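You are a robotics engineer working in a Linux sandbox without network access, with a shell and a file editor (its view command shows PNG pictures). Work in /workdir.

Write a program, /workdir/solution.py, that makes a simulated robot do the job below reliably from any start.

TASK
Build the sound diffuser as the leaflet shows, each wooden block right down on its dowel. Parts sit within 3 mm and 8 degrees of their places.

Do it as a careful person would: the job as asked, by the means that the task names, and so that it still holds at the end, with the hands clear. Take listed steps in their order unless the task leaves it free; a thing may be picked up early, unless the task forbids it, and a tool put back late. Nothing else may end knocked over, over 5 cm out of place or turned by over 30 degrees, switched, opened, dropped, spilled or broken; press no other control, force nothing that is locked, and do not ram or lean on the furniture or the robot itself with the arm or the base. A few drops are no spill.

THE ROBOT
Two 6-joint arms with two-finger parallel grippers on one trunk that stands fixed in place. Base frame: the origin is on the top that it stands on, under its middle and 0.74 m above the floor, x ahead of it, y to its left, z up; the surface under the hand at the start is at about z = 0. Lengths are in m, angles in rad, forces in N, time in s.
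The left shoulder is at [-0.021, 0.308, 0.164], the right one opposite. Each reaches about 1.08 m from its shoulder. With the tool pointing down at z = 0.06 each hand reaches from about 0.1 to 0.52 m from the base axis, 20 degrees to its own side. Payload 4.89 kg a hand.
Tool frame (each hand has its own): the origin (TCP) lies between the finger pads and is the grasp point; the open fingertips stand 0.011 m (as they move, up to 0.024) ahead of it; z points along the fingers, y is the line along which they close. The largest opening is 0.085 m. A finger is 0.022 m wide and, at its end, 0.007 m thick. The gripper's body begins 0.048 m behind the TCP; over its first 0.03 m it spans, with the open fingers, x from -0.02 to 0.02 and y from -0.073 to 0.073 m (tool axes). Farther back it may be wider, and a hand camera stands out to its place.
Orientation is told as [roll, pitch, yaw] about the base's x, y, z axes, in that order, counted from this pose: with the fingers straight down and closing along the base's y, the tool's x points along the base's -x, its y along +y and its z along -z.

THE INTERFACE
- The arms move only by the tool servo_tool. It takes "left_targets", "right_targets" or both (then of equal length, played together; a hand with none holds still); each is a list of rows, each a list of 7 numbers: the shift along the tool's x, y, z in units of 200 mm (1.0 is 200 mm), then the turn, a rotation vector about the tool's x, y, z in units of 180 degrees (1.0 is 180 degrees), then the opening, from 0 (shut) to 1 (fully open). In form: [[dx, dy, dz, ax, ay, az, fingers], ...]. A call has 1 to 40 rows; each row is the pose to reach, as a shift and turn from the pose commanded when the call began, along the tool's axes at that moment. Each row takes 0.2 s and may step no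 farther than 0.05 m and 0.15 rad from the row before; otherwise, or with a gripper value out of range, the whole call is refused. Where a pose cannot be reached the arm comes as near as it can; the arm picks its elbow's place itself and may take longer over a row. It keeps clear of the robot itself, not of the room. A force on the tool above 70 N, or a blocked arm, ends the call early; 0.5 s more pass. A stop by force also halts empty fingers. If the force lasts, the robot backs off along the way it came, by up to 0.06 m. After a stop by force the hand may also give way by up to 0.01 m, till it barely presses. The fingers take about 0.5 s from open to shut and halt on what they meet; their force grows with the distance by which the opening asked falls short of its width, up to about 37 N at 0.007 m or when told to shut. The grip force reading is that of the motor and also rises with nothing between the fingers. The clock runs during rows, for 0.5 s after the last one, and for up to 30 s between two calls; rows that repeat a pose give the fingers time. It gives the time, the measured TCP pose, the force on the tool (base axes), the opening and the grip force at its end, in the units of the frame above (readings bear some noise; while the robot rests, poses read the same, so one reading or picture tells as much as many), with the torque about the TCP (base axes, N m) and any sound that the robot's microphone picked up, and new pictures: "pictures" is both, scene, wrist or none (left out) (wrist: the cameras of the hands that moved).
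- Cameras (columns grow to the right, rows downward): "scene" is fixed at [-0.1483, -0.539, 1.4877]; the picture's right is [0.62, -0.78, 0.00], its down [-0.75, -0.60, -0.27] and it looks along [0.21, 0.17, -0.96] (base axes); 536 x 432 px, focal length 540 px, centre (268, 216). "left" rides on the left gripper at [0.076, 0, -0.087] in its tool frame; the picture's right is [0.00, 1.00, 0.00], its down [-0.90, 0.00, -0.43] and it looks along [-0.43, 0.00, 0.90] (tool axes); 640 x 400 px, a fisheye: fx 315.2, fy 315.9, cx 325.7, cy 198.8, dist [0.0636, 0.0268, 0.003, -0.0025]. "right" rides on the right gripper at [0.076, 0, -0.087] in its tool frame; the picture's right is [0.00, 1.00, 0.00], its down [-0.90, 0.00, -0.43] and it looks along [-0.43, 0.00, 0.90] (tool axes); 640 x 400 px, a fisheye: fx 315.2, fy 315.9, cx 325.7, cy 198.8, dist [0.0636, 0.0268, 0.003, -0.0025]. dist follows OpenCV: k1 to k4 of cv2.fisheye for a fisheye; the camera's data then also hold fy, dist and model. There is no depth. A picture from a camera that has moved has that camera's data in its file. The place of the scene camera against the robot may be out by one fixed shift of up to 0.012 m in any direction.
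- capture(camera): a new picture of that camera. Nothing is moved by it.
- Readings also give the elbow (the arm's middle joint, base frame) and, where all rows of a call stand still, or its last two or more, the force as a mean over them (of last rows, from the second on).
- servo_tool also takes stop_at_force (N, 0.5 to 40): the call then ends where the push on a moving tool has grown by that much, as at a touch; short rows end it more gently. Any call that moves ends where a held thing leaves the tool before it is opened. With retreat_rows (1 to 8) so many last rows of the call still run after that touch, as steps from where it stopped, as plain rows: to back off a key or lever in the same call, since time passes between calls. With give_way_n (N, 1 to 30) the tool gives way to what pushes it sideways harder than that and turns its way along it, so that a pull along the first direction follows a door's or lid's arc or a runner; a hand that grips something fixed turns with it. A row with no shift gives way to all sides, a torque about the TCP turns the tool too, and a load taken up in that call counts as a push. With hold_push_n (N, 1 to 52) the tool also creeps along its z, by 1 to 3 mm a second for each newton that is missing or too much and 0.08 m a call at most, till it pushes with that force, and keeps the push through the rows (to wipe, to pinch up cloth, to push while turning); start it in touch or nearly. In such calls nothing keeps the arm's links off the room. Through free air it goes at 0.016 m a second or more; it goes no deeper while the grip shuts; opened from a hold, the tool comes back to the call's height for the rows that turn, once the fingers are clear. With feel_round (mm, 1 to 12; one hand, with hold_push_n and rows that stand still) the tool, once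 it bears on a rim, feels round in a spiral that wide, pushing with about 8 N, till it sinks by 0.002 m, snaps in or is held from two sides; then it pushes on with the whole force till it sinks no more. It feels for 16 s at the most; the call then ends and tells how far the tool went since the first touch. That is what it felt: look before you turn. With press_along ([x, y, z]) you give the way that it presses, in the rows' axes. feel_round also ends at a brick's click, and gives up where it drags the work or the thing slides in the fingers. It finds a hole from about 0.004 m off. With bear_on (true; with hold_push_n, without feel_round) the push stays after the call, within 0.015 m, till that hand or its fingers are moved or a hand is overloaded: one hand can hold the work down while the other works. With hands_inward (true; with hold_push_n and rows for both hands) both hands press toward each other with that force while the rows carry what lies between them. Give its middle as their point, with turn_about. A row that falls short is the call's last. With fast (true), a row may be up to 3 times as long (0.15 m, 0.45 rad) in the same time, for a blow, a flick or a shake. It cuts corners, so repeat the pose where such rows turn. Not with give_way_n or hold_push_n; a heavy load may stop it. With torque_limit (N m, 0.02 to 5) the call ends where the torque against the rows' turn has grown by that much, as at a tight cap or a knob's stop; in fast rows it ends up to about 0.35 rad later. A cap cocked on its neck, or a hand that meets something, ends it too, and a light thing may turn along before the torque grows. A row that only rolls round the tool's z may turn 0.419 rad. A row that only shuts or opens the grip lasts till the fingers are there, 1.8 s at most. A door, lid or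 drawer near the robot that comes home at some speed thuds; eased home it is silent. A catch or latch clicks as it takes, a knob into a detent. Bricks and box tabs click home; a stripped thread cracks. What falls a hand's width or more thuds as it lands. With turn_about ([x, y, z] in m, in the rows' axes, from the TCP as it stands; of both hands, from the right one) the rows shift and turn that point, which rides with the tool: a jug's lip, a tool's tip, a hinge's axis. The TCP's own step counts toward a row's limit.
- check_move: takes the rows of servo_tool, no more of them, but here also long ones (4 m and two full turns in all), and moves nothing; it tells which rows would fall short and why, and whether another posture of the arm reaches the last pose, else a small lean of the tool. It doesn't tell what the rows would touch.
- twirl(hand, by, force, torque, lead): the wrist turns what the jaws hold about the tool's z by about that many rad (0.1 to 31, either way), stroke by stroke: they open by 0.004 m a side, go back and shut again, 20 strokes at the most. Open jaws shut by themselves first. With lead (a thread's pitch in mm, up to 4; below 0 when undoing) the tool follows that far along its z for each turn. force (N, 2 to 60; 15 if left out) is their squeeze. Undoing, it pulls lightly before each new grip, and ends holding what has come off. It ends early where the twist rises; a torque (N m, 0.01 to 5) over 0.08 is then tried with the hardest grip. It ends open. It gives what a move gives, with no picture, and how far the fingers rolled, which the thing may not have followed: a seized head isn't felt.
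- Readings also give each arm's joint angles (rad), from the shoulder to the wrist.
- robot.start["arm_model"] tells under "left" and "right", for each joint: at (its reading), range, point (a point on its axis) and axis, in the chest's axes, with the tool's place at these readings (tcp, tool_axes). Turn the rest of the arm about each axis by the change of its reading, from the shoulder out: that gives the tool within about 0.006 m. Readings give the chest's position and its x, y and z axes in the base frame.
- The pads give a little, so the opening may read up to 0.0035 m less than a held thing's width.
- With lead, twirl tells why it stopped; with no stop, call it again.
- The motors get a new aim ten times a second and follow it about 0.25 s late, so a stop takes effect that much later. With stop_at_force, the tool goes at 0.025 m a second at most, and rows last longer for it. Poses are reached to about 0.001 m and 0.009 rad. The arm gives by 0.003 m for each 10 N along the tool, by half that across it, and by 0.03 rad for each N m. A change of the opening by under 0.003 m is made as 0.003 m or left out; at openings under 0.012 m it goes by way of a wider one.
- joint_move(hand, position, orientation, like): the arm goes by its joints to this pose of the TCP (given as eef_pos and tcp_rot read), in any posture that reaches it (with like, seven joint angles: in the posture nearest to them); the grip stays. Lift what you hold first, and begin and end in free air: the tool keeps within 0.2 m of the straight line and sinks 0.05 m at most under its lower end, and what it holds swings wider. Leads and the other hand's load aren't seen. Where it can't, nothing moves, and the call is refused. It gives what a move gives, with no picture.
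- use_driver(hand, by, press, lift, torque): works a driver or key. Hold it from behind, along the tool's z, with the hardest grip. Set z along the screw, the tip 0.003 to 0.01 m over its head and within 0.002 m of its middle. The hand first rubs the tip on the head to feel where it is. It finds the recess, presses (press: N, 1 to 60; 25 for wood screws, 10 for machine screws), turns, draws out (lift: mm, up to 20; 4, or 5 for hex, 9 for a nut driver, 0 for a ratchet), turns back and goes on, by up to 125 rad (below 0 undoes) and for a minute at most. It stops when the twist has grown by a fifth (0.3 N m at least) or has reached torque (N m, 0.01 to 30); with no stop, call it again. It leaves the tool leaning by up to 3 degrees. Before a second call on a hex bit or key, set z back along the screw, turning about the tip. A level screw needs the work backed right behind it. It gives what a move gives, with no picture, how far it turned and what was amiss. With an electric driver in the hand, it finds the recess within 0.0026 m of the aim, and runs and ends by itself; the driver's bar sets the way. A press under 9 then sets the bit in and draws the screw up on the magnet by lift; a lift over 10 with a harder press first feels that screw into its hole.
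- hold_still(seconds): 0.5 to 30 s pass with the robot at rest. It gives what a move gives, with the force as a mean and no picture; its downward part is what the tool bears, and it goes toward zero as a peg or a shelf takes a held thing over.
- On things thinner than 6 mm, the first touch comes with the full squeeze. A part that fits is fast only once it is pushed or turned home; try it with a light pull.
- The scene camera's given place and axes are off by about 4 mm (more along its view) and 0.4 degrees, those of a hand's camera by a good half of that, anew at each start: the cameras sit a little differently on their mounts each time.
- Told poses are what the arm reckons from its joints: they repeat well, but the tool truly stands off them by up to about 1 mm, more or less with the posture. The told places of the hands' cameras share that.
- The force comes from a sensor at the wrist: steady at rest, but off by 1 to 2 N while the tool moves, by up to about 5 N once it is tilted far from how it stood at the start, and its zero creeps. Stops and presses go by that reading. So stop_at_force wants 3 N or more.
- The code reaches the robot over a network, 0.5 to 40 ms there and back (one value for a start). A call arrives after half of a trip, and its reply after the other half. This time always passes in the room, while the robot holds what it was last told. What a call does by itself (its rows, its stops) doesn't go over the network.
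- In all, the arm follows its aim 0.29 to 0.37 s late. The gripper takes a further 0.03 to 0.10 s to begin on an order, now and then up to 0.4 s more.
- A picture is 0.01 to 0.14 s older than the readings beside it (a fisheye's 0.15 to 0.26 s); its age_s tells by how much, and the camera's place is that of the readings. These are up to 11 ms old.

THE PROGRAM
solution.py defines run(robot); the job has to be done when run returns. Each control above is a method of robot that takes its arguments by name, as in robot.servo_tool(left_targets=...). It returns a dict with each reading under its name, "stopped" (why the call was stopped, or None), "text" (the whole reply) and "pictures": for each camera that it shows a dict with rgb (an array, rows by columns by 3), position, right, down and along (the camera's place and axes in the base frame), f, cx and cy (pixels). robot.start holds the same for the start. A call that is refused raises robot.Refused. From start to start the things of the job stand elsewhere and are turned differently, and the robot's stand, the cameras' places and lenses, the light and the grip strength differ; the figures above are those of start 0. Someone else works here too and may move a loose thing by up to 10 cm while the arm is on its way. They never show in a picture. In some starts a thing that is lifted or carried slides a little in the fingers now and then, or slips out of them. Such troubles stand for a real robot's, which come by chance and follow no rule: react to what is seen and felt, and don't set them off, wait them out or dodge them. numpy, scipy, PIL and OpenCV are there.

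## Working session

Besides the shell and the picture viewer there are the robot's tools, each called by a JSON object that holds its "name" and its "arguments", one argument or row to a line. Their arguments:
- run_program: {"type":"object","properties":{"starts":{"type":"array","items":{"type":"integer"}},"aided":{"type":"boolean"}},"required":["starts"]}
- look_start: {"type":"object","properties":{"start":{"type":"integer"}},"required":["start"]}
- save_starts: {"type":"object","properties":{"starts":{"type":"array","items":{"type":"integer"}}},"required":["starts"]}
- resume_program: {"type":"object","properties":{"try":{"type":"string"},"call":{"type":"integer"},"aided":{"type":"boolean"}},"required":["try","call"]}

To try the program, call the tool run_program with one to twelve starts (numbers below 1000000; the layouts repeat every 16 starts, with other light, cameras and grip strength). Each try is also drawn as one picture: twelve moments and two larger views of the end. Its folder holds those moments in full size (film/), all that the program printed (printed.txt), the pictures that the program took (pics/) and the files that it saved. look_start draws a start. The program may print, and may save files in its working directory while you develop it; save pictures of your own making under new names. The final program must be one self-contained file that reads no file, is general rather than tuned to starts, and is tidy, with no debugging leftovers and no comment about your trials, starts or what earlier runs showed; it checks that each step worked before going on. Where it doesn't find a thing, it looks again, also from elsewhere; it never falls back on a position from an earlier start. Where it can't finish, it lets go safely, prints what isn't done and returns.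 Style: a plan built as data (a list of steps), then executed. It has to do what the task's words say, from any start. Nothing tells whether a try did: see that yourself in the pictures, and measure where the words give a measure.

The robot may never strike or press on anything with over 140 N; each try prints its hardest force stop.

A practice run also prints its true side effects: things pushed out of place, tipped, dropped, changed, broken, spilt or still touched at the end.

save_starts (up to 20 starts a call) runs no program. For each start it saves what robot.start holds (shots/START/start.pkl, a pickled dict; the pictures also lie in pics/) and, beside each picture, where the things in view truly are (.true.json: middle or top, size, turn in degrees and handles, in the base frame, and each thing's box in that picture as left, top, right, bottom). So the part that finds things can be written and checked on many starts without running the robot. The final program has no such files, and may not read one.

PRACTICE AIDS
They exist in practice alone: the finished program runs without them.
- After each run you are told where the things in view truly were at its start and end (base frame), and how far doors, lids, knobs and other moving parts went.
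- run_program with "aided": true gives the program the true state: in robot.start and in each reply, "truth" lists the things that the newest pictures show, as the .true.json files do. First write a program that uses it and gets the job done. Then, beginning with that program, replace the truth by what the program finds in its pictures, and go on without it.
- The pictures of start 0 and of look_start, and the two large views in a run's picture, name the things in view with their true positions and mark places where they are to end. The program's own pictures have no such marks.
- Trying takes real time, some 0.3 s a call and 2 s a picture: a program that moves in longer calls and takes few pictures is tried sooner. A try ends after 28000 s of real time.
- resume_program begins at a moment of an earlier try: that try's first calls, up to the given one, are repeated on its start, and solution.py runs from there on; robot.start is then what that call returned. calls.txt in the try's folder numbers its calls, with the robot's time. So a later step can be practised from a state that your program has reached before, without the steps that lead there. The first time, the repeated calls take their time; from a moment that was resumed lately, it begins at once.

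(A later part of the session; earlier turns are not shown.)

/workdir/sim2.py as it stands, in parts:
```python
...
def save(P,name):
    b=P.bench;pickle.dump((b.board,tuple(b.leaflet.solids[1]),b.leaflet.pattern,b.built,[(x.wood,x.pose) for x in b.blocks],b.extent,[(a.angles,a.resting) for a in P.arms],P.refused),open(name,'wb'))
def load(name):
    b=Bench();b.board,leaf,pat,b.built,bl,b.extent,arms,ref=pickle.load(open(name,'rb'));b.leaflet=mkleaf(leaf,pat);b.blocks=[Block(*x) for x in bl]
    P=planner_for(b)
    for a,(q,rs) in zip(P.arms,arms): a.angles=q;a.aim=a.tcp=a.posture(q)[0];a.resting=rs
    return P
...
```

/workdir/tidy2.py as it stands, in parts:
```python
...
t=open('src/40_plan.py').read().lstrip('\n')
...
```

{"name": "run_program", "arguments": {
  "starts": [92,94],
  "aided": false
}}

```text
start 92: the program ran to its end; ended at 998 s after 447 calls; force stops 0; side effects: none; picture: runs/025_start92/film.png
truly, at the start (base frame, m): dowel board middle [0.195, -0.218, 0.016], turned 105.0 degrees; padauk block middle [0.336, -0.679, 0.04], turned 30.0 degrees; maple block middle [0.216, -0.572, 0.015], turned -59.0 degrees; walnut block middle [0.434, -0.541, 0.053], turned -101.0 degrees; cherry block middle [0.114, -0.699, 0.028], turned 175.0 degrees; padauk block middle [0.3, -0.518, 0.04], turned -58.0 degrees; cherry block middle [0.218, -0.484, 0.028], turned 56.0 degrees; walnut block middle [0.444, -0.481, 0.053], turned -89.0 degrees; cherry block middle [0.394, 0.1, 0.028], turned -70.0 degrees; padauk block middle [0.371, -0.33, 0.04], turned -102.0 degrees; maple block middle [0.297, -0.447, 0.015], turned -91.0 degrees; walnut block middle [0.386, -0.409, 0.053], turned 2.0 degrees; maple block middle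 [0.142, 0.172, 0.015], turned -79.0 degrees; padauk block middle [0.309, 0.104, 0.04], turned 71.0 degrees; maple block middle [0.153, -0.011, 0.015], turned -104.0 degrees; walnut block middle [0.394, 0.01, 0.053], turned -106.0 degrees
truly, at the end (base frame, m): dowel board middle [0.195, -0.218, 0.016], turned 105.0 degrees; padauk block middle [0.336, -0.679, 0.04], turned 30.0 degrees; maple block middle [0.145, -0.145, 0.033], turned 15.0 degrees; walnut block middle [0.434, -0.541, 0.053], turned -101.0 degrees; cherry block middle [0.114, -0.699, 0.028], turned 175.0 degrees; padauk block middle [0.3, -0.518, 0.04], turned -58.0 degrees; cherry block middle [0.113, 0.143, 0.028], turned 121.0 degrees; walnut block middle [0.444, -0.481, 0.053], turned -89.0 degrees; cherry block middle [0.394, 0.1, 0.028], turned -70.0 degrees; padauk block middle [0.371, -0.33, 0.04], turned -102.0 degrees; maple block middle [0.419, -0.698, 0.021], turned 30.0 degrees; walnut block middle [0.386, -0.409, 0.053], turned 2.0 degrees; maple block middle [0.197, -0.174, 0.033], turned -75.0 degrees; padauk block middle [0.309, 0.104, 0.04], turned 71.0 degrees; maple block middle [0.27, -0.285, 0.033], turned -165.0 degrees; walnut block middle [0.394, 0.01, 0.053], turned -106.0 degrees
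the maple block cannot be taken as planned; trying anew
the maple block cannot be taken as planned; trying anew
the maple block cannot be taken as planned; trying anew
the maple block cannot be taken as planned; trying anew
the maple block cannot be taken as planned; trying anew
the maple block cannot be taken as planned; trying anew
the maple block cannot be taken as planned; trying anew
the maple block cannot be taken as planned; trying anew
the maple block cannot be taken as planned; trying anew
the maple block cannot be taken as planned; trying anew
the maple block cannot be taken as planned; trying anew
the maple block cannot be taken as planned; trying anew
the maple block cannot be taken as planned; trying anew
the maple block cannot be taken as planned; trying anew
the maple block cannot be taken as planned; trying anew
the maple block cannot be taken as planned; trying anew
the maple block cannot be taken as planned; trying anew
the maple block cannot be taken as planned; trying anew
the maple block cannot be taken as planned; trying anew
the maple block cannot be taken as planned; trying anew
the maple block cannot be taken as planned; trying anew
the maple block cannot be taken as planned; trying anew
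the maple block cannot be taken as planned; trying anew
the maple block cannot be taken as planned; trying anew
the maple block cannot be taken as planned; trying anew
the maple block cannot be taken as planned; trying anew
the maple block cannot be taken as planned; trying anew
the maple block cannot be taken as planned; trying anew
Stopped: too many attempts. Not done: set maple block 5; set cherry block 1; set cherry block 2; set cherry block 3; set cherry block 4; set cherry block 5; set padauk block 1; set padauk block 2; set padauk block 3; set padauk block 4; set padauk block 5; set walnut block 1; set walnut block 2; set walnut block 3; set walnut block 4; set walnut block 5; look the diffuser over.
The diffuser is not finished.

start 94: the program ran to its end; ended at 1210 s after 470 calls; force stops 0; side effects: none; picture: runs/025_start94/film.png
truly, at the start (base frame, m): dowel board middle [0.288, -0.041, 0.016], turned -94.0 degrees; padauk block middle [0.342, -0.44, 0.04], turned -65.0 degrees; maple block middle [0.162, -0.266, 0.015], turned -81.0 degrees; walnut block middle [0.46, -0.33, 0.053], turned -84.0 degrees; cherry block middle [0.261, -0.456, 0.028], turned -23.0 degrees; padauk block middle [0.353, -0.316, 0.04], turned -81.0 degrees; cherry block middle [0.227, -0.274, 0.028], turned -92.0 degrees; walnut block middle [0.462, -0.201, 0.053], turned -74.0 degrees; cherry block middle [0.339, 0.4, 0.028], turned -72.0 degrees; padauk block middle [0.279, -0.21, 0.04], turned -91.0 degrees; maple block middle [0.221, -0.205, 0.015], turned -98.0 degrees; walnut block middle [0.356, -0.247, 0.053], turned -90.0 degrees; maple block middle [0.15, 0.279, 0.015], turned -54.0 degrees; padauk block middle [0.38, 0.33,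 0.04], turned -88.0 degrees; maple block middle [0.273, 0.321, 0.015], turned -22.0 degrees; walnut block middle [0.385, 0.257, 0.053], turned -63.0 degrees
truly, at the end (base frame, m): dowel board middle [0.29, -0.039, 0.016], turned -94.0 degrees; padauk block middle [0.367, 0.04, 0.058], turned -95.0 degrees; maple block middle [0.275, -0.08, 0.033], turned -94.0 degrees; walnut block middle [0.323, 0.001, 0.071], turned -4.0 degrees; cherry block middle [0.229, -0.119, 0.046], turned 86.0 degrees; padauk block middle [0.277, -0.038, 0.058], turned 176.0 degrees; cherry block middle [0.235, -0.035, 0.046], turned 176.0 degrees; walnut block middle [0.232, -0.077, 0.071], turned -4.0 degrees; cherry block middle [0.32, -0.041, 0.046], turned 86.0 degrees; padauk block middle [0.316, -0.083, 0.058], turned 175.0 degrees; maple block middle [0.313, -0.125, 0.033], turned 85.0 degrees; walnut block middle [0.271, -0.121, 0.071], turned -94.0 degrees; maple block middle [0.281, 0.004, 0.033], turned 176.0 degrees; padauk block middle [0.239, 0.007, 0.058], turned -94.0 degrees; maple block middle [0.242, 0.049, 0.033], turned 176.0 degrees; walnut block middle [0.361, -0.044, 0.071], turned 85.0 degrees
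the maple block slipped from the fingers; trying anew
the maple block cannot be taken as planned; trying anew
the padauk block slipped from the fingers; trying anew
The diffuser is built.
```

```bash
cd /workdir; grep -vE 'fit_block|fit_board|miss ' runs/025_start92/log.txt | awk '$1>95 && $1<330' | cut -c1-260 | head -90
```

```text
  97.8   view 10 right (0.2042 -0.1859 0.1907 y59.9) cpu 5
 106.0   view 11 right (0.1926 -0.2162 0.1954 y-150.1) cpu 5
 106.0 cal right [-0.1 0.0 -5.1 mm 2 -2 2 mrad] (0.1862 -0.2198 0.0000 y104.9)
 127.1   view 12 left (0.2360 -0.2483 0.1854 y150.2) cpu 5
 132.6   view 13 left (0.2059 -0.1855 0.1909 y60.1) cpu 6
 142.1   view 14 left (0.1665 -0.2533 0.1908 y-120.3) cpu 6
 154.1   view 15 left (0.0863 -0.2208 0.1614 y-0.1) cpu 7
 154.1 cal left [-0.5 1.4 -6.0 mm 2 4 -6 mrad] (0.1869 -0.2205 0.0000 y105.7)
 158.0   view 16 left (0.3346 -0.2399 0.2143 y0.1) cpu 7
 158.0 leaflet (0.6239 -0.1422 0.0922 y-79.6) mpcwc wmpmw cwcpm pmwcp
 161.7   view 17 left (0.1079 -0.2406 0.2926 y-0.1) cpu 8
 161.7    new ['m (0.223 -0.044 0.015 z1.00) m0.90/d0.45/p0.0', 'c (0.301 0.010 0.028 z1.00) m0.88/d0.49/p0.0', 'm (0.151 -0.013 0.015 z1.00) m0.79/d0.46/p0.0', 'p? (0.371 -0.328 0.040 z1.00) m0.73/d0.45/p0.0', 'c (0.212 0.039 0.027 z1.00) m0.85/d0.48/p0.0', '
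 161.7    lacking [3, 3, 5, 5] missing ['w? (0.373 -0.129 0.052 z1.00) m0.57/d0.45/p0.7', 'w? (0.390 0.011 0.052 z1.00) m0.62/d0.51/p0.6', 'p? (0.402 -0.058 0.040 z1.00) m0.60/d0.50/p0.7', 'm? (0.299 -0.446 0.015 z1.00) m0.65/d0.48/p0.8', 'w? (0.388 -0.407 0.0
 180.1   view 18 right (0.2190 -0.6067 0.4236 y150.1) cpu 9
 180.1    new ['c (0.216 -0.483 0.027 z1.00) m0.96/d0.53/p0.0', 'c (0.113 -0.697 0.027 z1.00) m0.91/d0.53/p0.0', 'm (0.214 -0.570 0.015 z1.00) m0.87/d0.53/p0.0', 'p (0.299 -0.517 0.040 z1.00) m0.84/d0.52/p0.0', 'p? (0.371 -0.329 0.040 z1.00) m0.83/d0.59/p0.0',
 180.1    lacking [2, 1, 3, 5] missing ['m? (0.296 -0.446 0.015 z1.00) m0.77/d0.56/p0.9', 'p? (0.371 -0.329 0.040 z1.00) m0.83/d0.59/p0.8', 'w? (0.373 -0.129 0.052 z1.00) m0.57/d0.45/p0.7', 'w? (0.390 0.011 0.052 z1.00) m0.62/d0.51/p0.6', 'p? (0.402 -0.058 0.0
 188.9   view 19 right (0.3751 0.0729 0.3021 y-120.0) cpu 10
 188.9    new ['c (0.393 0.100 0.028 z1.00) m0.91/d0.39/p0.0', 'w (0.393 0.011 0.052 z1.00) m0.90/d0.36/p0.0', 'w (0.374 -0.129 0.052 z1.00) m0.87/d0.39/p0.0', 'p (0.307 0.105 0.040 z1.00) m0.85/d0.38/p0.0', 'p (0.403 -0.059 0.040 z1.00) m0.84/d0.38/p0.0', 'm 
 188.9    lacking [1, 0, 1, 3] missing ['m? (0.296 -0.446 0.015 z1.00) m0.77/d0.56/p0.9', 'p? (0.371 -0.329 0.040 z1.00) m0.83/d0.59/p0.8', 'w? (0.388 -0.407 0.052 z1.00) m0.69/d0.48/p0.7']
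 198.8   view 20 right (0.4204 -0.5526 0.2926 y90.3) cpu 12
 198.8    new ['w (0.433 -0.541 0.053 z1.00) m0.90/d0.36/p0.0', 'm (0.296 -0.445 0.015 z1.00) m0.87/d0.42/p0.0', 'w (0.386 -0.407 0.052 z1.00) m0.78/d0.38/p0.0', 'w (0.443 -0.480 0.052 z1.00) m0.71/d0.36/p0.0', 'p (0.371 -0.329 0.040 z1.00) m0.82/d0.43/p0.0']
 198.8    lacking [0, 0, 0, 0] missing []
 198.8   planned maple (4, 2) 0.63 cpu 18
 198.8 PICK right maple m (0.214 -0.570 0.015 z1.00) m0.87/d0.45/p1.2 lean 0.20 -> (4, 2) (0.1440 -0.1453 0.0330 y-164.3) z1   slant 0.0
 212.8   view 21 right (0.2159 -0.5718 0.1778 y-59.6) cpu 18
 219.3   view 22 right (0.2157 -0.5731 0.0695 y-59.6) cpu 19
 221.9    lower False h 0.0000 dz -0.2 [0.7 0.1 0.1 mm -4 4 1 mrad] [-0.8, -0.3, -0.4]
 244.1   view 23 right (0.1466 -0.1443 0.1945 y15.3) cpu 19
 250.9   view 24 right (0.1466 -0.1433 0.0730 y14.7) cpu 19
 253.6    lower True h -0.0050 dz 0.3 [0.2 0.8 -0.3 mm -1 -4 -5 mrad] [0.0, -0.2, 1.4]
 257.1   view 25 right (0.1464 -0.1439 0.1944 y14.8) cpu 19
 257.1    seat [(4, 2)] waiting set()
 257.1   planned maple (3, 1) 0.21 cpu 23
 257.1 PICK right maple m (0.141 0.173 0.015 z1.00) m0.79/d0.47/p0.8 lean 0.00 -> (3, 1) (0.1958 -0.1742 0.0330 y105.0) z1   slant 0.0
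 266.1   view 26 right (0.1411 0.1717 0.1757 y-79.0) cpu 23
 272.4   view 27 right (0.1406 0.1722 0.0677 y-78.5) cpu 23
 274.9    lower False h 0.0000 dz 0.1 [-0.2 -0.1 -0.1 mm -3 -2 -0 mrad] [-0.3, -0.2, -0.6]
 281.6   view 28 right (0.1959 -0.1739 0.1938 y-74.9) cpu 24
 287.7   view 29 right (0.1964 -0.1736 0.0895 y-75.4) cpu 24
 291.5    lower True h -0.0050 dz 0.6 [-0.1 0.2 -0.6 mm 7 1 -1 mrad] [-0.5, -0.7, 0.2]
 294.9   view 30 right (0.1963 -0.1720 0.1940 y-75.4) cpu 24
 294.9    seat [(3, 1)] waiting set()
 294.9   planned maple (0, 0) 0.58 cpu 26
 294.9 PICK right maple m (0.152 -0.010 0.015 z1.00) m0.79/d0.44/p1.2 lean 0.00 -> (0, 0) (0.2688 -0.2845 0.0330 y104.9) z1   slant 0.0
 301.8   view 31 right (0.1523 -0.0101 0.1759 y-14.4) cpu 27
 308.4   view 32 right (0.1522 -0.0102 0.0676 y-14.4) cpu 27
 311.0    lower False h 0.0000 dz 0.2 [0.3 0.3 -0.2 mm 3 -4 -3 mrad] [-0.3, -0.6, -0.3]
 317.5   view 33 right (0.2691 -0.2849 0.1929 y-75.1) cpu 27
 324.2   view 34 right (0.2699 -0.2841 0.0733 y-75.1) cpu 27
 327.1    lower True h -0.0050 dz 0.2 [-0.2 0.1 -0.2 mm -2 -2 -2 mrad] [0.3, 0.1, -0.1]
```

```bash
cd /workdir; grep -vE 'fit_block|fit_board|miss ' runs/025_start92/log.txt | awk '$1>560 && $1<640' | cut -c1-260 | head -40; cat t44.py
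```

```text
 565.7   view 66 right (0.4201 -0.7144 0.2530 y0.1) cpu 57
 565.7    new ['m (0.422 -0.693 0.015 z1.00) m0.77/d0.35/p0.0']
 565.7    lacking [0, 0, 0, 0] missing []
 565.7    fallen [] [] cpu 58
 565.7   planned maple (1, 3) 0.93 cpu 60
 565.7 PICK right maple m (0.422 -0.693 0.015 z1.00) m0.77/d0.35/p1.0 lean 0.40 -> (1, 3) (0.1365 -0.2760 0.0330 y-75.1) z1   slant 0.0
 572.0   view 67 right (0.4276 -0.6908 0.1787 y29.1) cpu 60
 578.4   view 68 right (0.4281 -0.6918 0.0701 y29.1) cpu 61
 578.4    lacking [1, 0, 0, 0] missing ['m? (0.424 -0.694 0.015 z1.00) m0.77/d0.25/p1.2']
 578.4   ! reach_for the maple block cannot be taken as planned
 578.4   ! pick the maple block cannot be taken as planned
 584.5   view 69 right (0.4205 -0.7144 0.2523 y0.0) cpu 61
 584.5    new ['m (0.422 -0.694 0.015 z1.00) m0.78/d0.35/p0.0']
 584.5    lacking [0, 0, 0, 0] missing []
 584.5    fallen [] [] cpu 62
 584.5   planned maple (1, 3) 0.93 cpu 64
 584.5 PICK right maple m (0.422 -0.694 0.015 z1.00) m0.78/d0.35/p1.0 lean 0.40 -> (1, 3) (0.1365 -0.2760 0.0330 y-75.1) z1   slant 0.0
 590.7   view 70 right (0.4270 -0.6908 0.1787 y28.6) cpu 64
 597.1   view 71 right (0.4290 -0.6918 0.0698 y32.3) cpu 64
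 597.1    lacking [1, 0, 0, 0] missing ['m? (0.425 -0.694 0.015 z1.00) m0.78/d0.24/p1.2']
 597.1   ! reach_for the maple block cannot be taken as planned
 597.1   ! pick the maple block cannot be taken as planned
 603.4   view 72 right (0.4208 -0.7139 0.2527 y0.3) cpu 65
 603.4    new ['m (0.422 -0.694 0.015 z1.00) m0.78/d0.35/p0.0']
 603.4    lacking [0, 0, 0, 0] missing []
 603.4    fallen [] [] cpu 66
 603.4   planned maple (1, 3) 0.93 cpu 67
 603.4 PICK right maple m (0.422 -0.694 0.015 z1.00) m0.78/d0.35/p1.0 lean 0.40 -> (1, 3) (0.1365 -0.2760 0.0330 y-75.1) z1   slant 0.0
 609.6   view 73 right (0.4275 -0.6913 0.1783 y29.0) cpu 67
 616.0   view 74 right (0.4287 -0.6916 0.0703 y27.2) cpu 68
 616.0    lacking [1, 0, 0, 0] missing ['m? (0.424 -0.694 0.015 z1.00) m0.78/d0.24/p1.2']
 616.0   ! reach_for the maple block cannot be taken as planned
 616.0   ! pick the maple block cannot be taken as planned
 622.1   view 75 right (0.4200 -0.7145 0.2526 y-0.1) cpu 68
 622.1    new ['m (0.422 -0.694 0.015 z1.00) m0.69/d0.35/p0.0']
 622.1    lacking [0, 0, 0, 0] missing []
 622.1    fallen [] [] cpu 69
 622.1   planned maple (1, 3) 0.93 cpu 71
 622.1 PICK right maple m (0.422 -0.694 0.015 z1.00) m0.69/d0.35/p1.0 lean 0.40 -> (1, 3) (0.1365 -0.2760 0.0330 y-75.1) z1   slant 0.0
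 628.6   view 76 right (0.4273 -0.6909 0.1788 y28.6) cpu 71
exec(open('dev.py').read())
# t44.py RUN x y z halfsize n... : crops round a place, with outlines of known blocks
run=sys.argv[1];c=np.array(list(map(float,sys.argv[2:5])));h=int(sys.argv[5]);ims=[]
for n in map(int,sys.argv[6:]):
    v,b=loadv(run,n);sc=max(1,260//h)
    items=[(block_outline(x.solid,v.eye,0.004).mean(1) if block_outline(x.solid,v.eye,0.004).ndim==3 else block_outline(x.solid,v.eye,0.004),'yellow' if x.doubtful else 'cyan') for x in b.blocks if length(x.pose[:3,3]-c)<.15]
    u,w=v.project(c[None])[0].round().astype(int)
    ims.append(draw(v,items,sc,(u-h,w-h*3//4,u+h,w+h*3//4)))
sheet(ims,3)
```

```bash
cd /workdir; grep -vE 'fit_block|fit_board|miss ' runs/025_start92/log.txt | awk '$1>360 && $1<566' | grep -vE 'view|lower False|seat' | cut -c1-220 | head -60
```

```text
 366.3    lower True h -0.0050 dz 0.4 [0.2 0.6 -0.4 mm 1 0 2 mrad] [-0.3, -0.1, 1.5]
 369.8   planned maple (1, 3) 0.47 cpu 34
 369.8 PICK right cherry c (0.217 -0.483 0.027 z1.00) m0.96/d0.29/p1.2 lean 0.20 -> None (0.1129 0.1430 0.0275 y-150.0) z1   slant -0.05
 420.3    lower True h -0.0120 dz 0.8 [-0.4 0.1 -0.7 mm -2 -1 -1 mrad] [0.3, -0.8, 1.4]
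 423.7   planned maple (1, 3) 1.17 cpu 36
 423.7 PICK right maple m (0.296 -0.446 0.015 z1.00) m0.87/d0.18/p1.2 lean 0.20 -> None (0.4129 -0.6970 0.0150 y-150.0) z1   slant 0.0
 463.5    lower True h -0.0120 dz 11.2 [-1.8 0.3 -11.1 mm 2 -4 -4 mrad] [0.1, -0.8, 1.3]
 466.9    new ['m? (0.420 -0.696 0.015 z1.00) m0.51/d0.25/p0.0']
 466.9    lacking [1, 0, 0, 0] missing ['m? (0.420 -0.696 0.015 z1.00) m0.51/d0.25/p0.9']
 470.7    new ['m (0.422 -0.694 0.015 z1.00) m0.78/d0.35/p0.0']
 470.7    lacking [0, 0, 0, 0] missing []
 470.7    fallen [] [] cpu 39
 470.7   planned maple (1, 3) 0.93 cpu 41
 470.7 PICK right maple m (0.422 -0.694 0.015 z1.00) m0.78/d0.35/p1.0 lean 0.40 -> (1, 3) (0.1365 -0.2760 0.0330 y-75.1) z1   slant 0.0
 483.7    lacking [1, 0, 0, 0] missing ['m? (0.425 -0.694 0.015 z1.00) m0.78/d0.24/p1.2']
 483.7   ! reach_for the maple block cannot be taken as planned
 483.7   ! pick the maple block cannot be taken as planned
 489.8    new ['m (0.422 -0.694 0.015 z1.00) m0.78/d0.35/p0.0']
 489.8    lacking [0, 0, 0, 0] missing []
 489.8    fallen [] [] cpu 43
 489.8   planned maple (1, 3) 0.93 cpu 45
 489.8 PICK right maple m (0.422 -0.694 0.015 z1.00) m0.78/d0.35/p1.0 lean 0.40 -> (1, 3) (0.1365 -0.2760 0.0330 y-75.1) z1   slant 0.0
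 502.7    lacking [1, 0, 0, 0] missing ['m? (0.424 -0.694 0.015 z1.00) m0.78/d0.24/p1.2']
 502.7   ! reach_for the maple block cannot be taken as planned
 502.7   ! pick the maple block cannot be taken as planned
 508.7    new ['m (0.422 -0.693 0.015 z1.00) m0.78/d0.35/p0.0']
 508.7    lacking [0, 0, 0, 0] missing []
 508.7    fallen [] [] cpu 47
 508.7   planned maple (1, 3) 0.93 cpu 49
 508.7 PICK right maple m (0.422 -0.693 0.015 z1.00) m0.78/d0.35/p1.0 lean 0.40 -> (1, 3) (0.1365 -0.2760 0.0330 y-75.1) z1   slant 0.0
 521.5    lacking [1, 0, 0, 0] missing ['m? (0.424 -0.694 0.015 z1.00) m0.78/d0.24/p1.2']
 521.5   ! reach_for the maple block cannot be taken as planned
 521.5   ! pick the maple block cannot be taken as planned
 527.6    new ['m (0.422 -0.694 0.015 z1.00) m0.78/d0.35/p0.0']
 527.6    lacking [0, 0, 0, 0] missing []
 527.6    fallen [] [] cpu 51
 527.6   planned maple (1, 3) 0.93 cpu 53
 527.6 PICK right maple m (0.422 -0.694 0.015 z1.00) m0.78/d0.35/p1.0 lean 0.40 -> (1, 3) (0.1365 -0.2760 0.0330 y-75.1) z1   slant 0.0
 540.6    lacking [1, 0, 0, 0] missing ['m? (0.424 -0.694 0.015 z1.00) m0.78/d0.24/p1.2']
 540.6   ! reach_for the maple block cannot be taken as planned
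 540.6   ! pick the maple block cannot be taken as planned
 546.7    new ['m (0.422 -0.694 0.015 z1.00) m0.69/d0.35/p0.0']
 546.7    lacking [0, 0, 0, 0] missing []
 546.7    fallen [] [] cpu 55
 546.7   planned maple (1, 3) 0.93 cpu 56
 546.7 PICK right maple m (0.422 -0.694 0.015 z1.00) m0.69/d0.35/p1.0 lean 0.40 -> (1, 3) (0.1365 -0.2760 0.0330 y-75.1) z1   slant 0.0
 559.6    lacking [1, 0, 0, 0] missing ['m? (0.424 -0.694 0.015 z1.00) m0.69/d0.24/p1.2']
 559.6   ! reach_for the maple block cannot be taken as planned
 559.6   ! pick the maple block cannot be taken as planned
 565.7    new ['m (0.422 -0.693 0.015 z1.00) m0.77/d0.35/p0.0']
 565.7    lacking [0, 0, 0, 0] missing []
 565.7    fallen [] [] cpu 58
 565.7   planned maple (1, 3) 0.93 cpu 60
 565.7 PICK right maple m (0.422 -0.693 0.015 z1.00) m0.77/d0.35/p1.0 lean 0.40 -> (1, 3) (0.1365 -0.2760 0.0330 y-75.1) z1   slant 0.0
```

```bash
cd /workdir; grep -E 'view' runs/025_start92/log.txt | awk '$1>440 && $1<490' | cut -c1-100; python3 t44.py runs/025_start92 0.415 -0.697 0.01 80 46 47 48 49 50 51 2>&1 | tail -3
```

```text
 454.3   view 48 right (0.4157 -0.6947 0.1774 y30.1) cpu 37
 461.3   view 49 right (0.4128 -0.6976 0.0540 y30.1) cpu 37
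 466.9   view 50 right (0.4138 -0.6967 0.1758 y30.7) cpu 37
 470.7   view 51 right (0.4201 -0.7165 0.2535 y0.2) cpu 38
 477.4   view 52 right (0.4270 -0.6911 0.1777 y28.6) cpu 41
 483.7   view 53 right (0.4292 -0.6910 0.0701 y31.3) cpu 41
 489.8   view 54 right (0.4207 -0.7146 0.2528 y0.2) cpu 42
        ~~~~~^^^^^^^
  File "<string>", line 37, in loadv
IndexError: list index out of range
```

View /workdir/v/a.png

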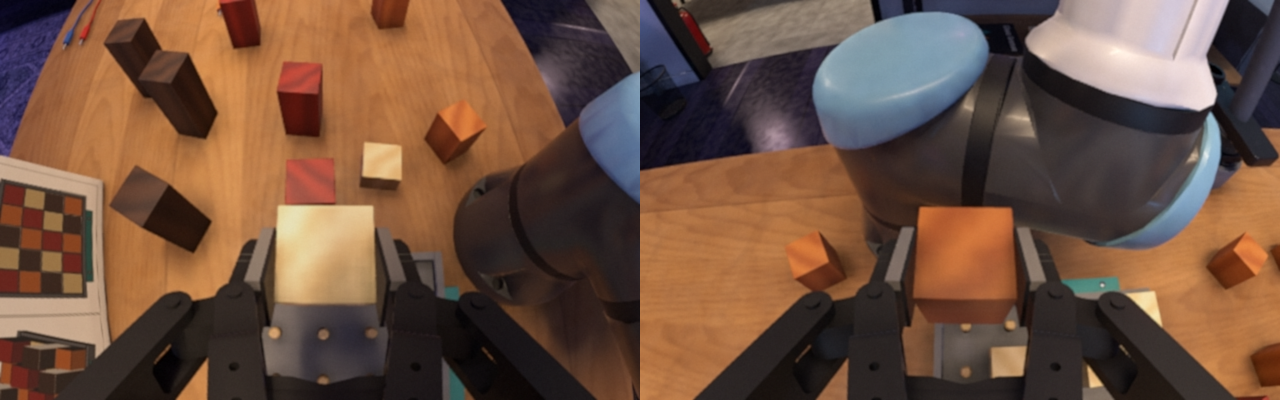

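```bash
cd /workdir; sed -n 31,60p dev.py | cut -c1-220; python3 t44.py 025_start92 0.415 -0.697 0.01 80 20 48 49 50 51 53 2>&1 | tail -3
```

```text
    w=max(i.width for i in ims);h=max(i.height for i in ims)
    W=Image.new('RGB',(w*cols,h*((len(ims)+cols-1)//cols)))
    for k,i in enumerate(ims): W.paste(i,((k%cols)*w,(k//cols)*h))
    W.save(out)
def loadv(run,n):
    import glob as G
    e=pickle.load(open(G.glob(f'/workdir/runs/{run}/v%03d.pkl'%n)[0],'rb'));e['pic']['rgb']=cv2.imdecode(e['pic']['rgb'],1)
    b=Bench();b.board=e['board'];b.built=e['built'];b.blocks=[Block(*x.values()) for x in e['blocks']];b.leaflet=e['leaflet'] and mkleaf(e['leaflet'],{})
    v=View(e['pic'],e['mount'],[Box(*x) for x in e['blinds']],b.things());v.tcp=e['tcp'];v.load=e['load'] and Block(*e['load'].values());v.side=e['side'];v.e=e
    return v,b
import re
def cases(run):
    out=[];wood=None
    for l in open(f'runs/{run}/log.txt'):
        if 'DROPPED' in l: wood=l.split()[2];xy=np.array(re.findall(r'-?\d+\.\d+',l[l.index('('):]),float)[:2]
        if 'VIEWS' in l: out.append((wood,xy,eval(l[l.index('['):])))
    return out
def prep(s,ns):
    vs=[loadv('014_start'+s,n) for n in ns];b=vs[0][1];vs=[v for v,_ in vs]
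    for v in vs:
        f=fit_board(v,b.board,b.built,[x.solid for x in b.blocks],(0.008,0.008,0,0,0,0.05))
        if f.support>.55: b.board=f.pose
        for x in b.sure():
            seen=judge_block(v,x.wood,x.pose,b.fixed()+[o.solid for o in b.sure() if o is not x],.005,.4)
            if seen.distance<.33:
                x.doubtful=seen.merit<.45
                if not x.doubtful: x.pose=seen.pose
    return vs,b
def state(run,n):
    v,b=loadv(run,n)
```

View /workdir/v/a.png

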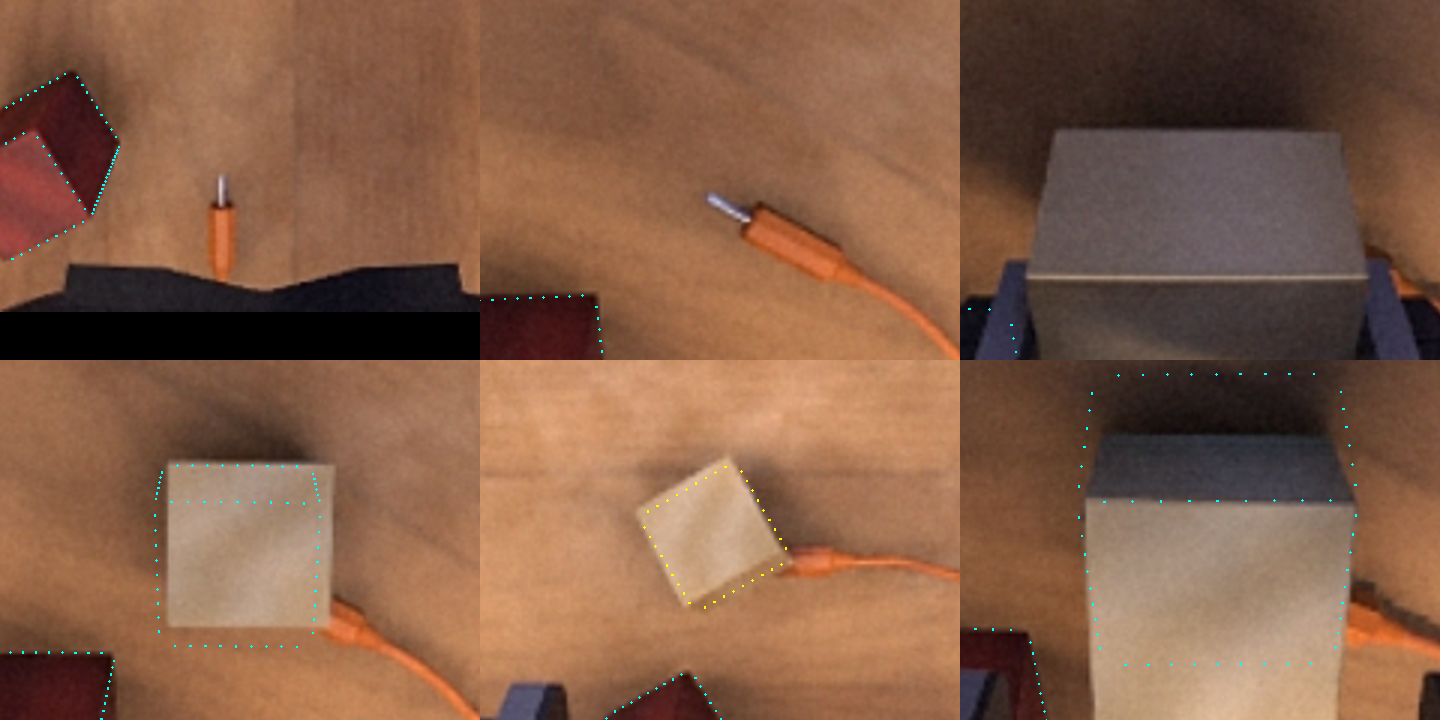

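```bash
cd /workdir; ls runs/024_start94/pics | head -4; ls runs/024_start94/pics | wc -l; python3 - <<'E'
import glob,json
calls={int(l.split()[0]):l.split()[1] for l in open('/workdir/runs/024_start94/calls.txt') if l[0].isdigit()}
fs=sorted(glob.glob('/workdir/runs/024_start94/pics/*.json'))
print(json.load(open(fs[5])).keys())
for f in fs:
    j=json.load(open(f));n=int(f.split('/')[-1].split('_')[0])
    if n>62 and n<135: print(f.split('/')[-1],[round(x,2) for x in j['position']],j.get('clock',''),end=' | ')
E
```

```text
000_left.json
000_left.png
000_right.json
000_right.png
252
dict_keys(['position', 'right', 'down', 'along', 'f', 'cx', 'cy', 'fy', 'dist', 'model', 'age_s'])
063_left.json [0.28, 0.13, 0.26]  | 065_left.json [0.28, 0.13, 0.15]  | 072_left.json [0.37, 0.07, 0.28]  | 074_left.json [0.37, 0.08, 0.16]  | 079_left.json [0.37, 0.08, 0.28]  | 084_left.json [0.24, -0.25, 0.26]  | 086_left.json [0.24, -0.25, 0.15]  | 092_left.json [0.28, 0.08, 0.28]  | 095_left.json [0.28, 0.08, 0.16]  | 101_left.json [0.28, 0.08, 0.28]  | 107_left.json [0.21, 0.19, 0.23]  | 109_left.json [0.21, 0.19, 0.12]  | 115_left.json [0.13, 0.06, 0.25]  | 118_left.json [0.13, 0.05, 0.14]  | 122_left.json [0.13, 0.05, 0.25]  | 132_right.json [0.23, 0.2, 0.26]  | 134_right.json [0.24, 0.24, 0.15]  | 
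```

```bash
cd /workdir; python3 - <<'E'
import glob,json,numpy as np
calls={int(l.split()[0]):l.split()[1] for l in open('/workdir/runs/024_start94/calls.txt') if l[0].isdigit()}
fs=sorted(glob.glob('/workdir/runs/024_start94/pics/*.json'))
for f in fs:
    j=json.load(open(f));n=int(f.split('/')[-1].split('_')[0])
    if 235<n<345:
        p=np.array(j['position']);a=np.array(j['along']);t=p-a*p[2]/a[2]
        print(f.split('/')[-1][:5],calls.get(n),p.round(2),'->',t[:2].round(2),end=' | ')
E
```

```text
236_l 668.1 [0.33 0.03 0.2 ] -> [ 0.32 -0.06] | 240_l 681.9 [0.33 0.03 0.3 ] -> [ 0.31 -0.11] | 244_l 689.2 [0.37 0.25 0.29] -> [0.23 0.24] | 246_l 692.7 [0.37 0.25 0.18] -> [0.28 0.24] | 253_l 711.3 [ 0.28 -0.08  0.3 ] -> [ 0.43 -0.09] | 255_l 713.7 [ 0.28 -0.08  0.22] -> [ 0.39 -0.09] | 259_l 733.8 [ 0.28 -0.08  0.3 ] -> [ 0.43 -0.09] | 263_l 741.3 [ 0.15 -0.27  0.29] -> [ 0.29 -0.28] | 266_l 746.4 [ 0.15 -0.27  0.18] -> [ 0.24 -0.27] | 272_l 763.0 [ 0.27 -0.04  0.33] -> [ 0.33 -0.04] | 274_l 765.4 [ 0.26 -0.27  0.36] -> [ 0.23 -0.29] | 277_l 785.1 [ 0.38 -0.21  0.32] -> [ 0.34 -0.26] | 285_r 798.8 [ 0.35 -0.49  0.27] -> [ 0.16 -0.42] | 287_r 802.3 [ 0.35 -0.49  0.16] -> [ 0.23 -0.44] | 292_r 825.8 [0.34 0.13 0.29] -> [ 0.32 -0.08] | 295_r 833.7 [0.33 0.13 0.19] -> [ 0.32 -0.  ] | 299_r 844.5 [0.33 0.13 0.29] -> [ 0.32 -0.08] | 305_l 856.1 [0.22 0.44 0.29] -> [0.34 0.49] | 307_l 859.7 [0.22 0.44 0.18] -> [0.29 0.47] | 313_l 876.6 [ 0.16 -0.03  0.3 ] -> [ 0.3  -0.04] | 315_l 879.1 [ 0.16 -0.03  0.2 ] -> [ 0.26 -0.04] | 319_l 883.7 [ 0.16 -0.03  0.3 ] -> [ 0.31 -0.04] | 327_r 900.7 [ 0.27 -0.26  0.31] -> [ 0.36 -0.42] | 329_r 905.6 [ 0.26 -0.26  0.2 ] -> [ 0.33 -0.36] | 334_r 923.0 [ 0.28 -0.27  0.36] -> [ 0.3  -0.31] | 336_r 933.9 [ 0.17 -0.29  0.27] -> [ 0.31 -0.29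] | 339_r 945.7 [ 0.42 -0.22  0.26] -> [ 0.3  -0.29] | 342_r 963.9 [ 0.17 -0.25  0.26] -> [ 0.29 -0.32] | 344_r 977.8 [ 0.32 -0.24  0.29] -> [ 0.32 -0.27] | 
```

```bash
cd /workdir; python3 - <<'E'
from PIL import Image,ImageDraw
import glob
ns=[266,272,274,277,327,329,334,336,339]
W=Image.new('RGB',(480*3,300*3))
for k,n in enumerate(ns):
    im=Image.open(glob.glob('/workdir/runs/024_start94/pics/%03d_*.png'%n)[0]).resize((480,300));ImageDraw.Draw(im).text((4,4),str(n),fill='yellow');W.paste(im,(k%3*480,k//3*300))
W.save('/workdir/v/a.png')
E
sed -n '264,274p;325,335p' runs/024_start94/calls.txt | tr '\n' ';'
```

```text
264 744.0 s servo_tool;265 745.0 s servo_tool;266 746.4 s servo_tool;267 751.0 s servo_tool;268 752.0 s servo_tool;269 757.2 s servo_tool;270 758.2 s servo_tool;271 762.0 s servo_tool;272 763.0 s servo_tool;273 764.4 s servo_tool;274 765.4 s servo_tool;325 896.3 s servo_tool;326 897.3 s servo_tool;327 900.7 s servo_tool;328 901.7 s servo_tool;329 905.6 s servo_tool;330 906.6 s servo_tool;331 910.2 s servo_tool;332 911.2 s servo_tool;333 920.1 s servo_tool;334 923.0 s servo_tool;335 924.0 s servo_tool;
```

View /workdir/v/a.png

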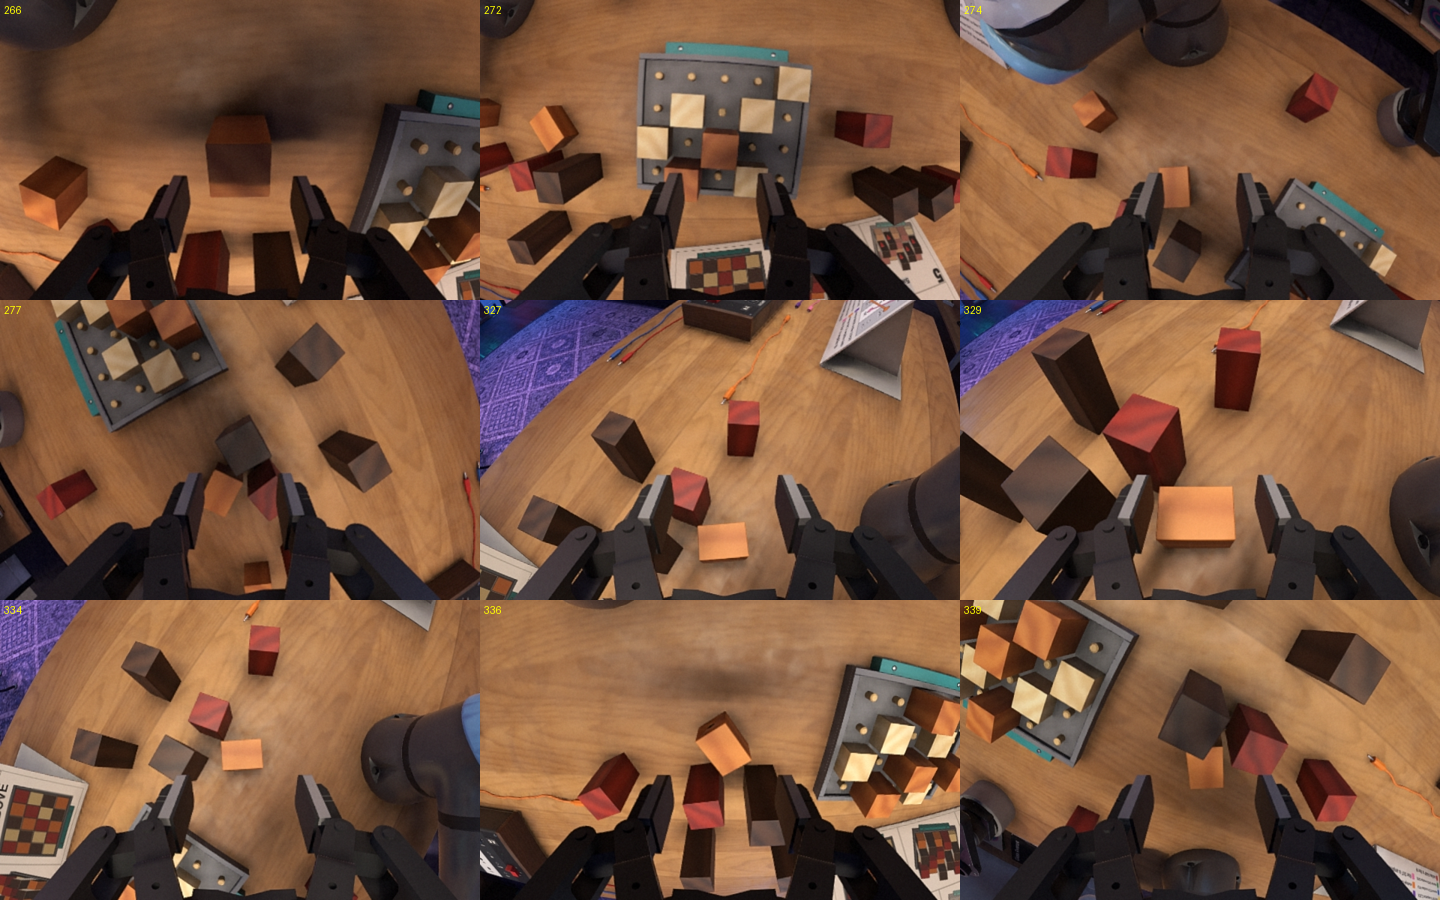

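```bash
cd /workdir; python3 - <<'E'
import glob,json,numpy as np
from PIL import Image,ImageDraw
calls={int(l.split()[0]):l.split()[1] for l in open('/workdir/runs/024_start94/calls.txt') if l[0].isdigit()}
fs=sorted(glob.glob('/workdir/runs/024_start94/pics/*.json'));ns=[]
for f in fs:
    j=json.load(open(f));n=int(f.split('/')[-1].split('_')[0])
    if 341<n<375:
        p=np.array(j['position']);a=np.array(j['along']);t=p-a*p[2]/a[2];ns.append(n)
        print(f.split('/')[-1][:5],calls.get(n),p.round(2),'->',t[:2].round(2),end=' | ')
W=Image.new('RGB',(480*3,300*3))
for k,n in enumerate(ns[:9]):
    im=Image.open(glob.glob('/workdir/runs/024_start94/pics/%03d_*.png'%n)[0]).resize((480,300));ImageDraw.Draw(im).text((4,4),str(n),fill='yellow');W.paste(im,(k%3*480,k//3*300))
W.save('/workdir/v/a.png')
E
sed -n '339,360p' runs/024_start94/calls.txt | tr '\n' ';'
```

```text
342_r 963.9 [ 0.17 -0.25  0.26] -> [ 0.29 -0.32] | 344_r 977.8 [ 0.32 -0.24  0.29] -> [ 0.32 -0.27] | 346_r 1000.3 [ 0.27 -0.43  0.26] -> [ 0.27 -0.29] | 350_r 1013.0 [ 0.22 -0.35  0.27] -> [ 0.32 -0.27] | 352_r 1015.0 [ 0.22 -0.35  0.16] -> [ 0.28 -0.3 ] | 357_r 1032.4 [0.03 0.18 0.27] -> [0.16 0.18] | 360_r 1041.2 [0.03 0.18 0.15] -> [0.1  0.18] | 364_r 1048.1 [0.02 0.17 0.27] -> [0.16 0.18] | 368_r 1060.1 [0.13 0.18 0.3 ] -> [0.03 0.18] | 370_r 1071.2 [0.13 0.18 0.19] -> [0.06 0.18] | 339 945.7 s servo_tool;340 958.3 s servo_tool;341 962.9 s servo_tool;342 963.9 s servo_tool;343 976.8 s servo_tool;344 977.8 s servo_tool;345 995.7 s servo_tool;346 1000.3 s servo_tool;347 1007.3 s servo_tool;348 1013.0 s servo_tool;349 1013.0 s check_move;350 1013.0 s check_move;351 1014.0 s servo_tool;352 1015.0 s servo_tool;353 1026.4 s servo_tool;354 1031.4 s servo_tool;355 1031.4 s check_move;356 1031.4 s check_move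;357 1032.4 s servo_tool;358 1037.7 s servo_tool;359 1038.7 s servo_tool;360 1041.2 s servo_tool;
```

View /workdir/v/a.png

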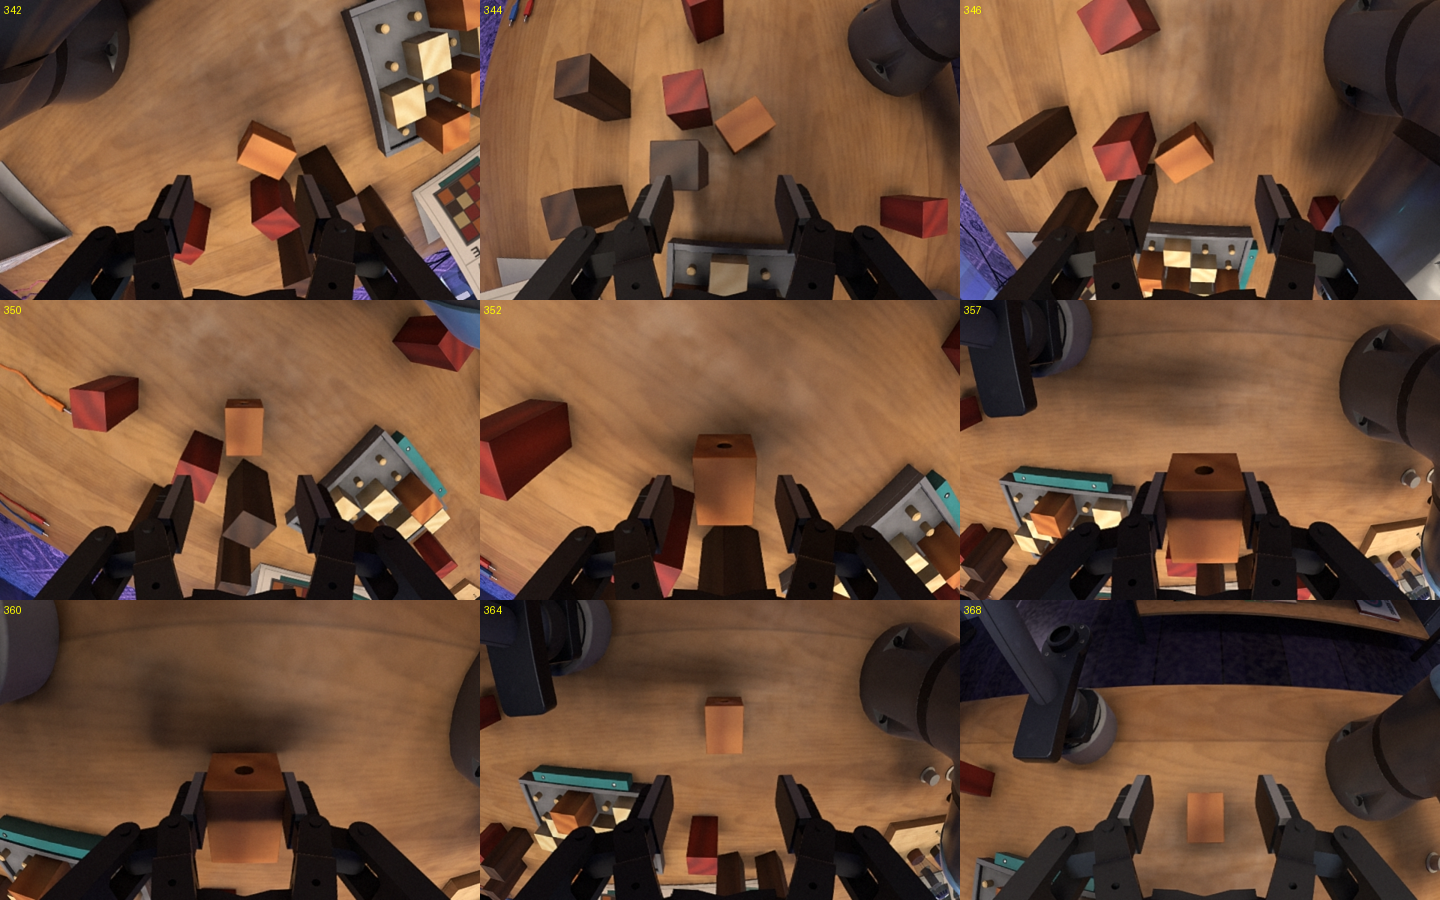

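```bash
cd /workdir; python3 - <<'E'
import glob,json,numpy as np
from PIL import Image,ImageDraw
calls={int(l.split()[0]):l.split()[1] for l in open('/workdir/runs/024_start94/calls.txt') if l[0].isdigit()}
fs=sorted(glob.glob('/workdir/runs/024_start94/pics/*.json'));ns=[]
for f in fs:
    j=json.load(open(f));n=int(f.split('/')[-1].split('_')[0])
    if 369<n:
        p=np.array(j['position']);a=np.array(j['along']);t=p-a*p[2]/a[2];ns.append(n)
        if len(ns)<8: print(f.split('/')[-1][:5],p.round(2),'->',t[:2].round(2),end=' | ')
W=Image.new('RGB',(480*3,300*2))
for k,n in enumerate(ns[:6]):
    im=Image.open(glob.glob('/workdir/runs/024_start94/pics/%03d_*.png'%n)[0]).resize((480,300));ImageDraw.Draw(im).text((4,4),str(n),fill='yellow');W.paste(im,(k%3*480,k//3*300))
W.save('/workdir/v/a.png')
E
sed -n '361,382p' runs/024_start94/calls.txt | tr '\n' ';'; ls runs/024_start94/film
```

```text
370_r [0.13 0.18 0.19] -> [0.06 0.18] | 376_r [ 0.34 -0.03  0.33] -> [ 0.3  -0.03] | 378_r [ 0.3  -0.19  0.3 ] -> [ 0.38 -0.05] | 380_r [0.17 0.11 0.35] -> [0.13 0.17] | 384_r [0.16 0.24 0.36] -> [0.14 0.27] | 386_r [-0.12  0.26  0.39] -> [-0.04  0.25] | 388_r [0.22 0.01 0.36] -> [0.19 0.03] | 361 1042.8 s servo_tool;362 1045.6 s servo_tool;363 1046.7 s servo_tool;364 1048.1 s servo_tool;365 1050.0 s servo_tool;366 1051.0 s servo_tool;367 1059.1 s servo_tool;368 1060.1 s servo_tool;369 1070.2 s servo_tool;370 1071.2 s servo_tool;371 1079.7 s servo_tool;372 1080.7 s servo_tool;373 1097.2 s servo_tool;374 1098.6 s servo_tool;375 1099.6 s servo_tool;376 1114.0 s servo_tool;377 1115.0 s servo_tool;378 1129.3 s servo_tool;379 1130.3 s servo_tool;380 1144.3 s servo_tool;381 1145.3 s servo_tool;382 1155.5 s servo_tool;00_0s.png
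01_46s.png
02_87s.png
03_142s.png
04_202s.png
05_302s.png
06_398s.png
07_560s.png
08_785s.png
09_977s.png
10_1155s.png
11_1307s.png
```

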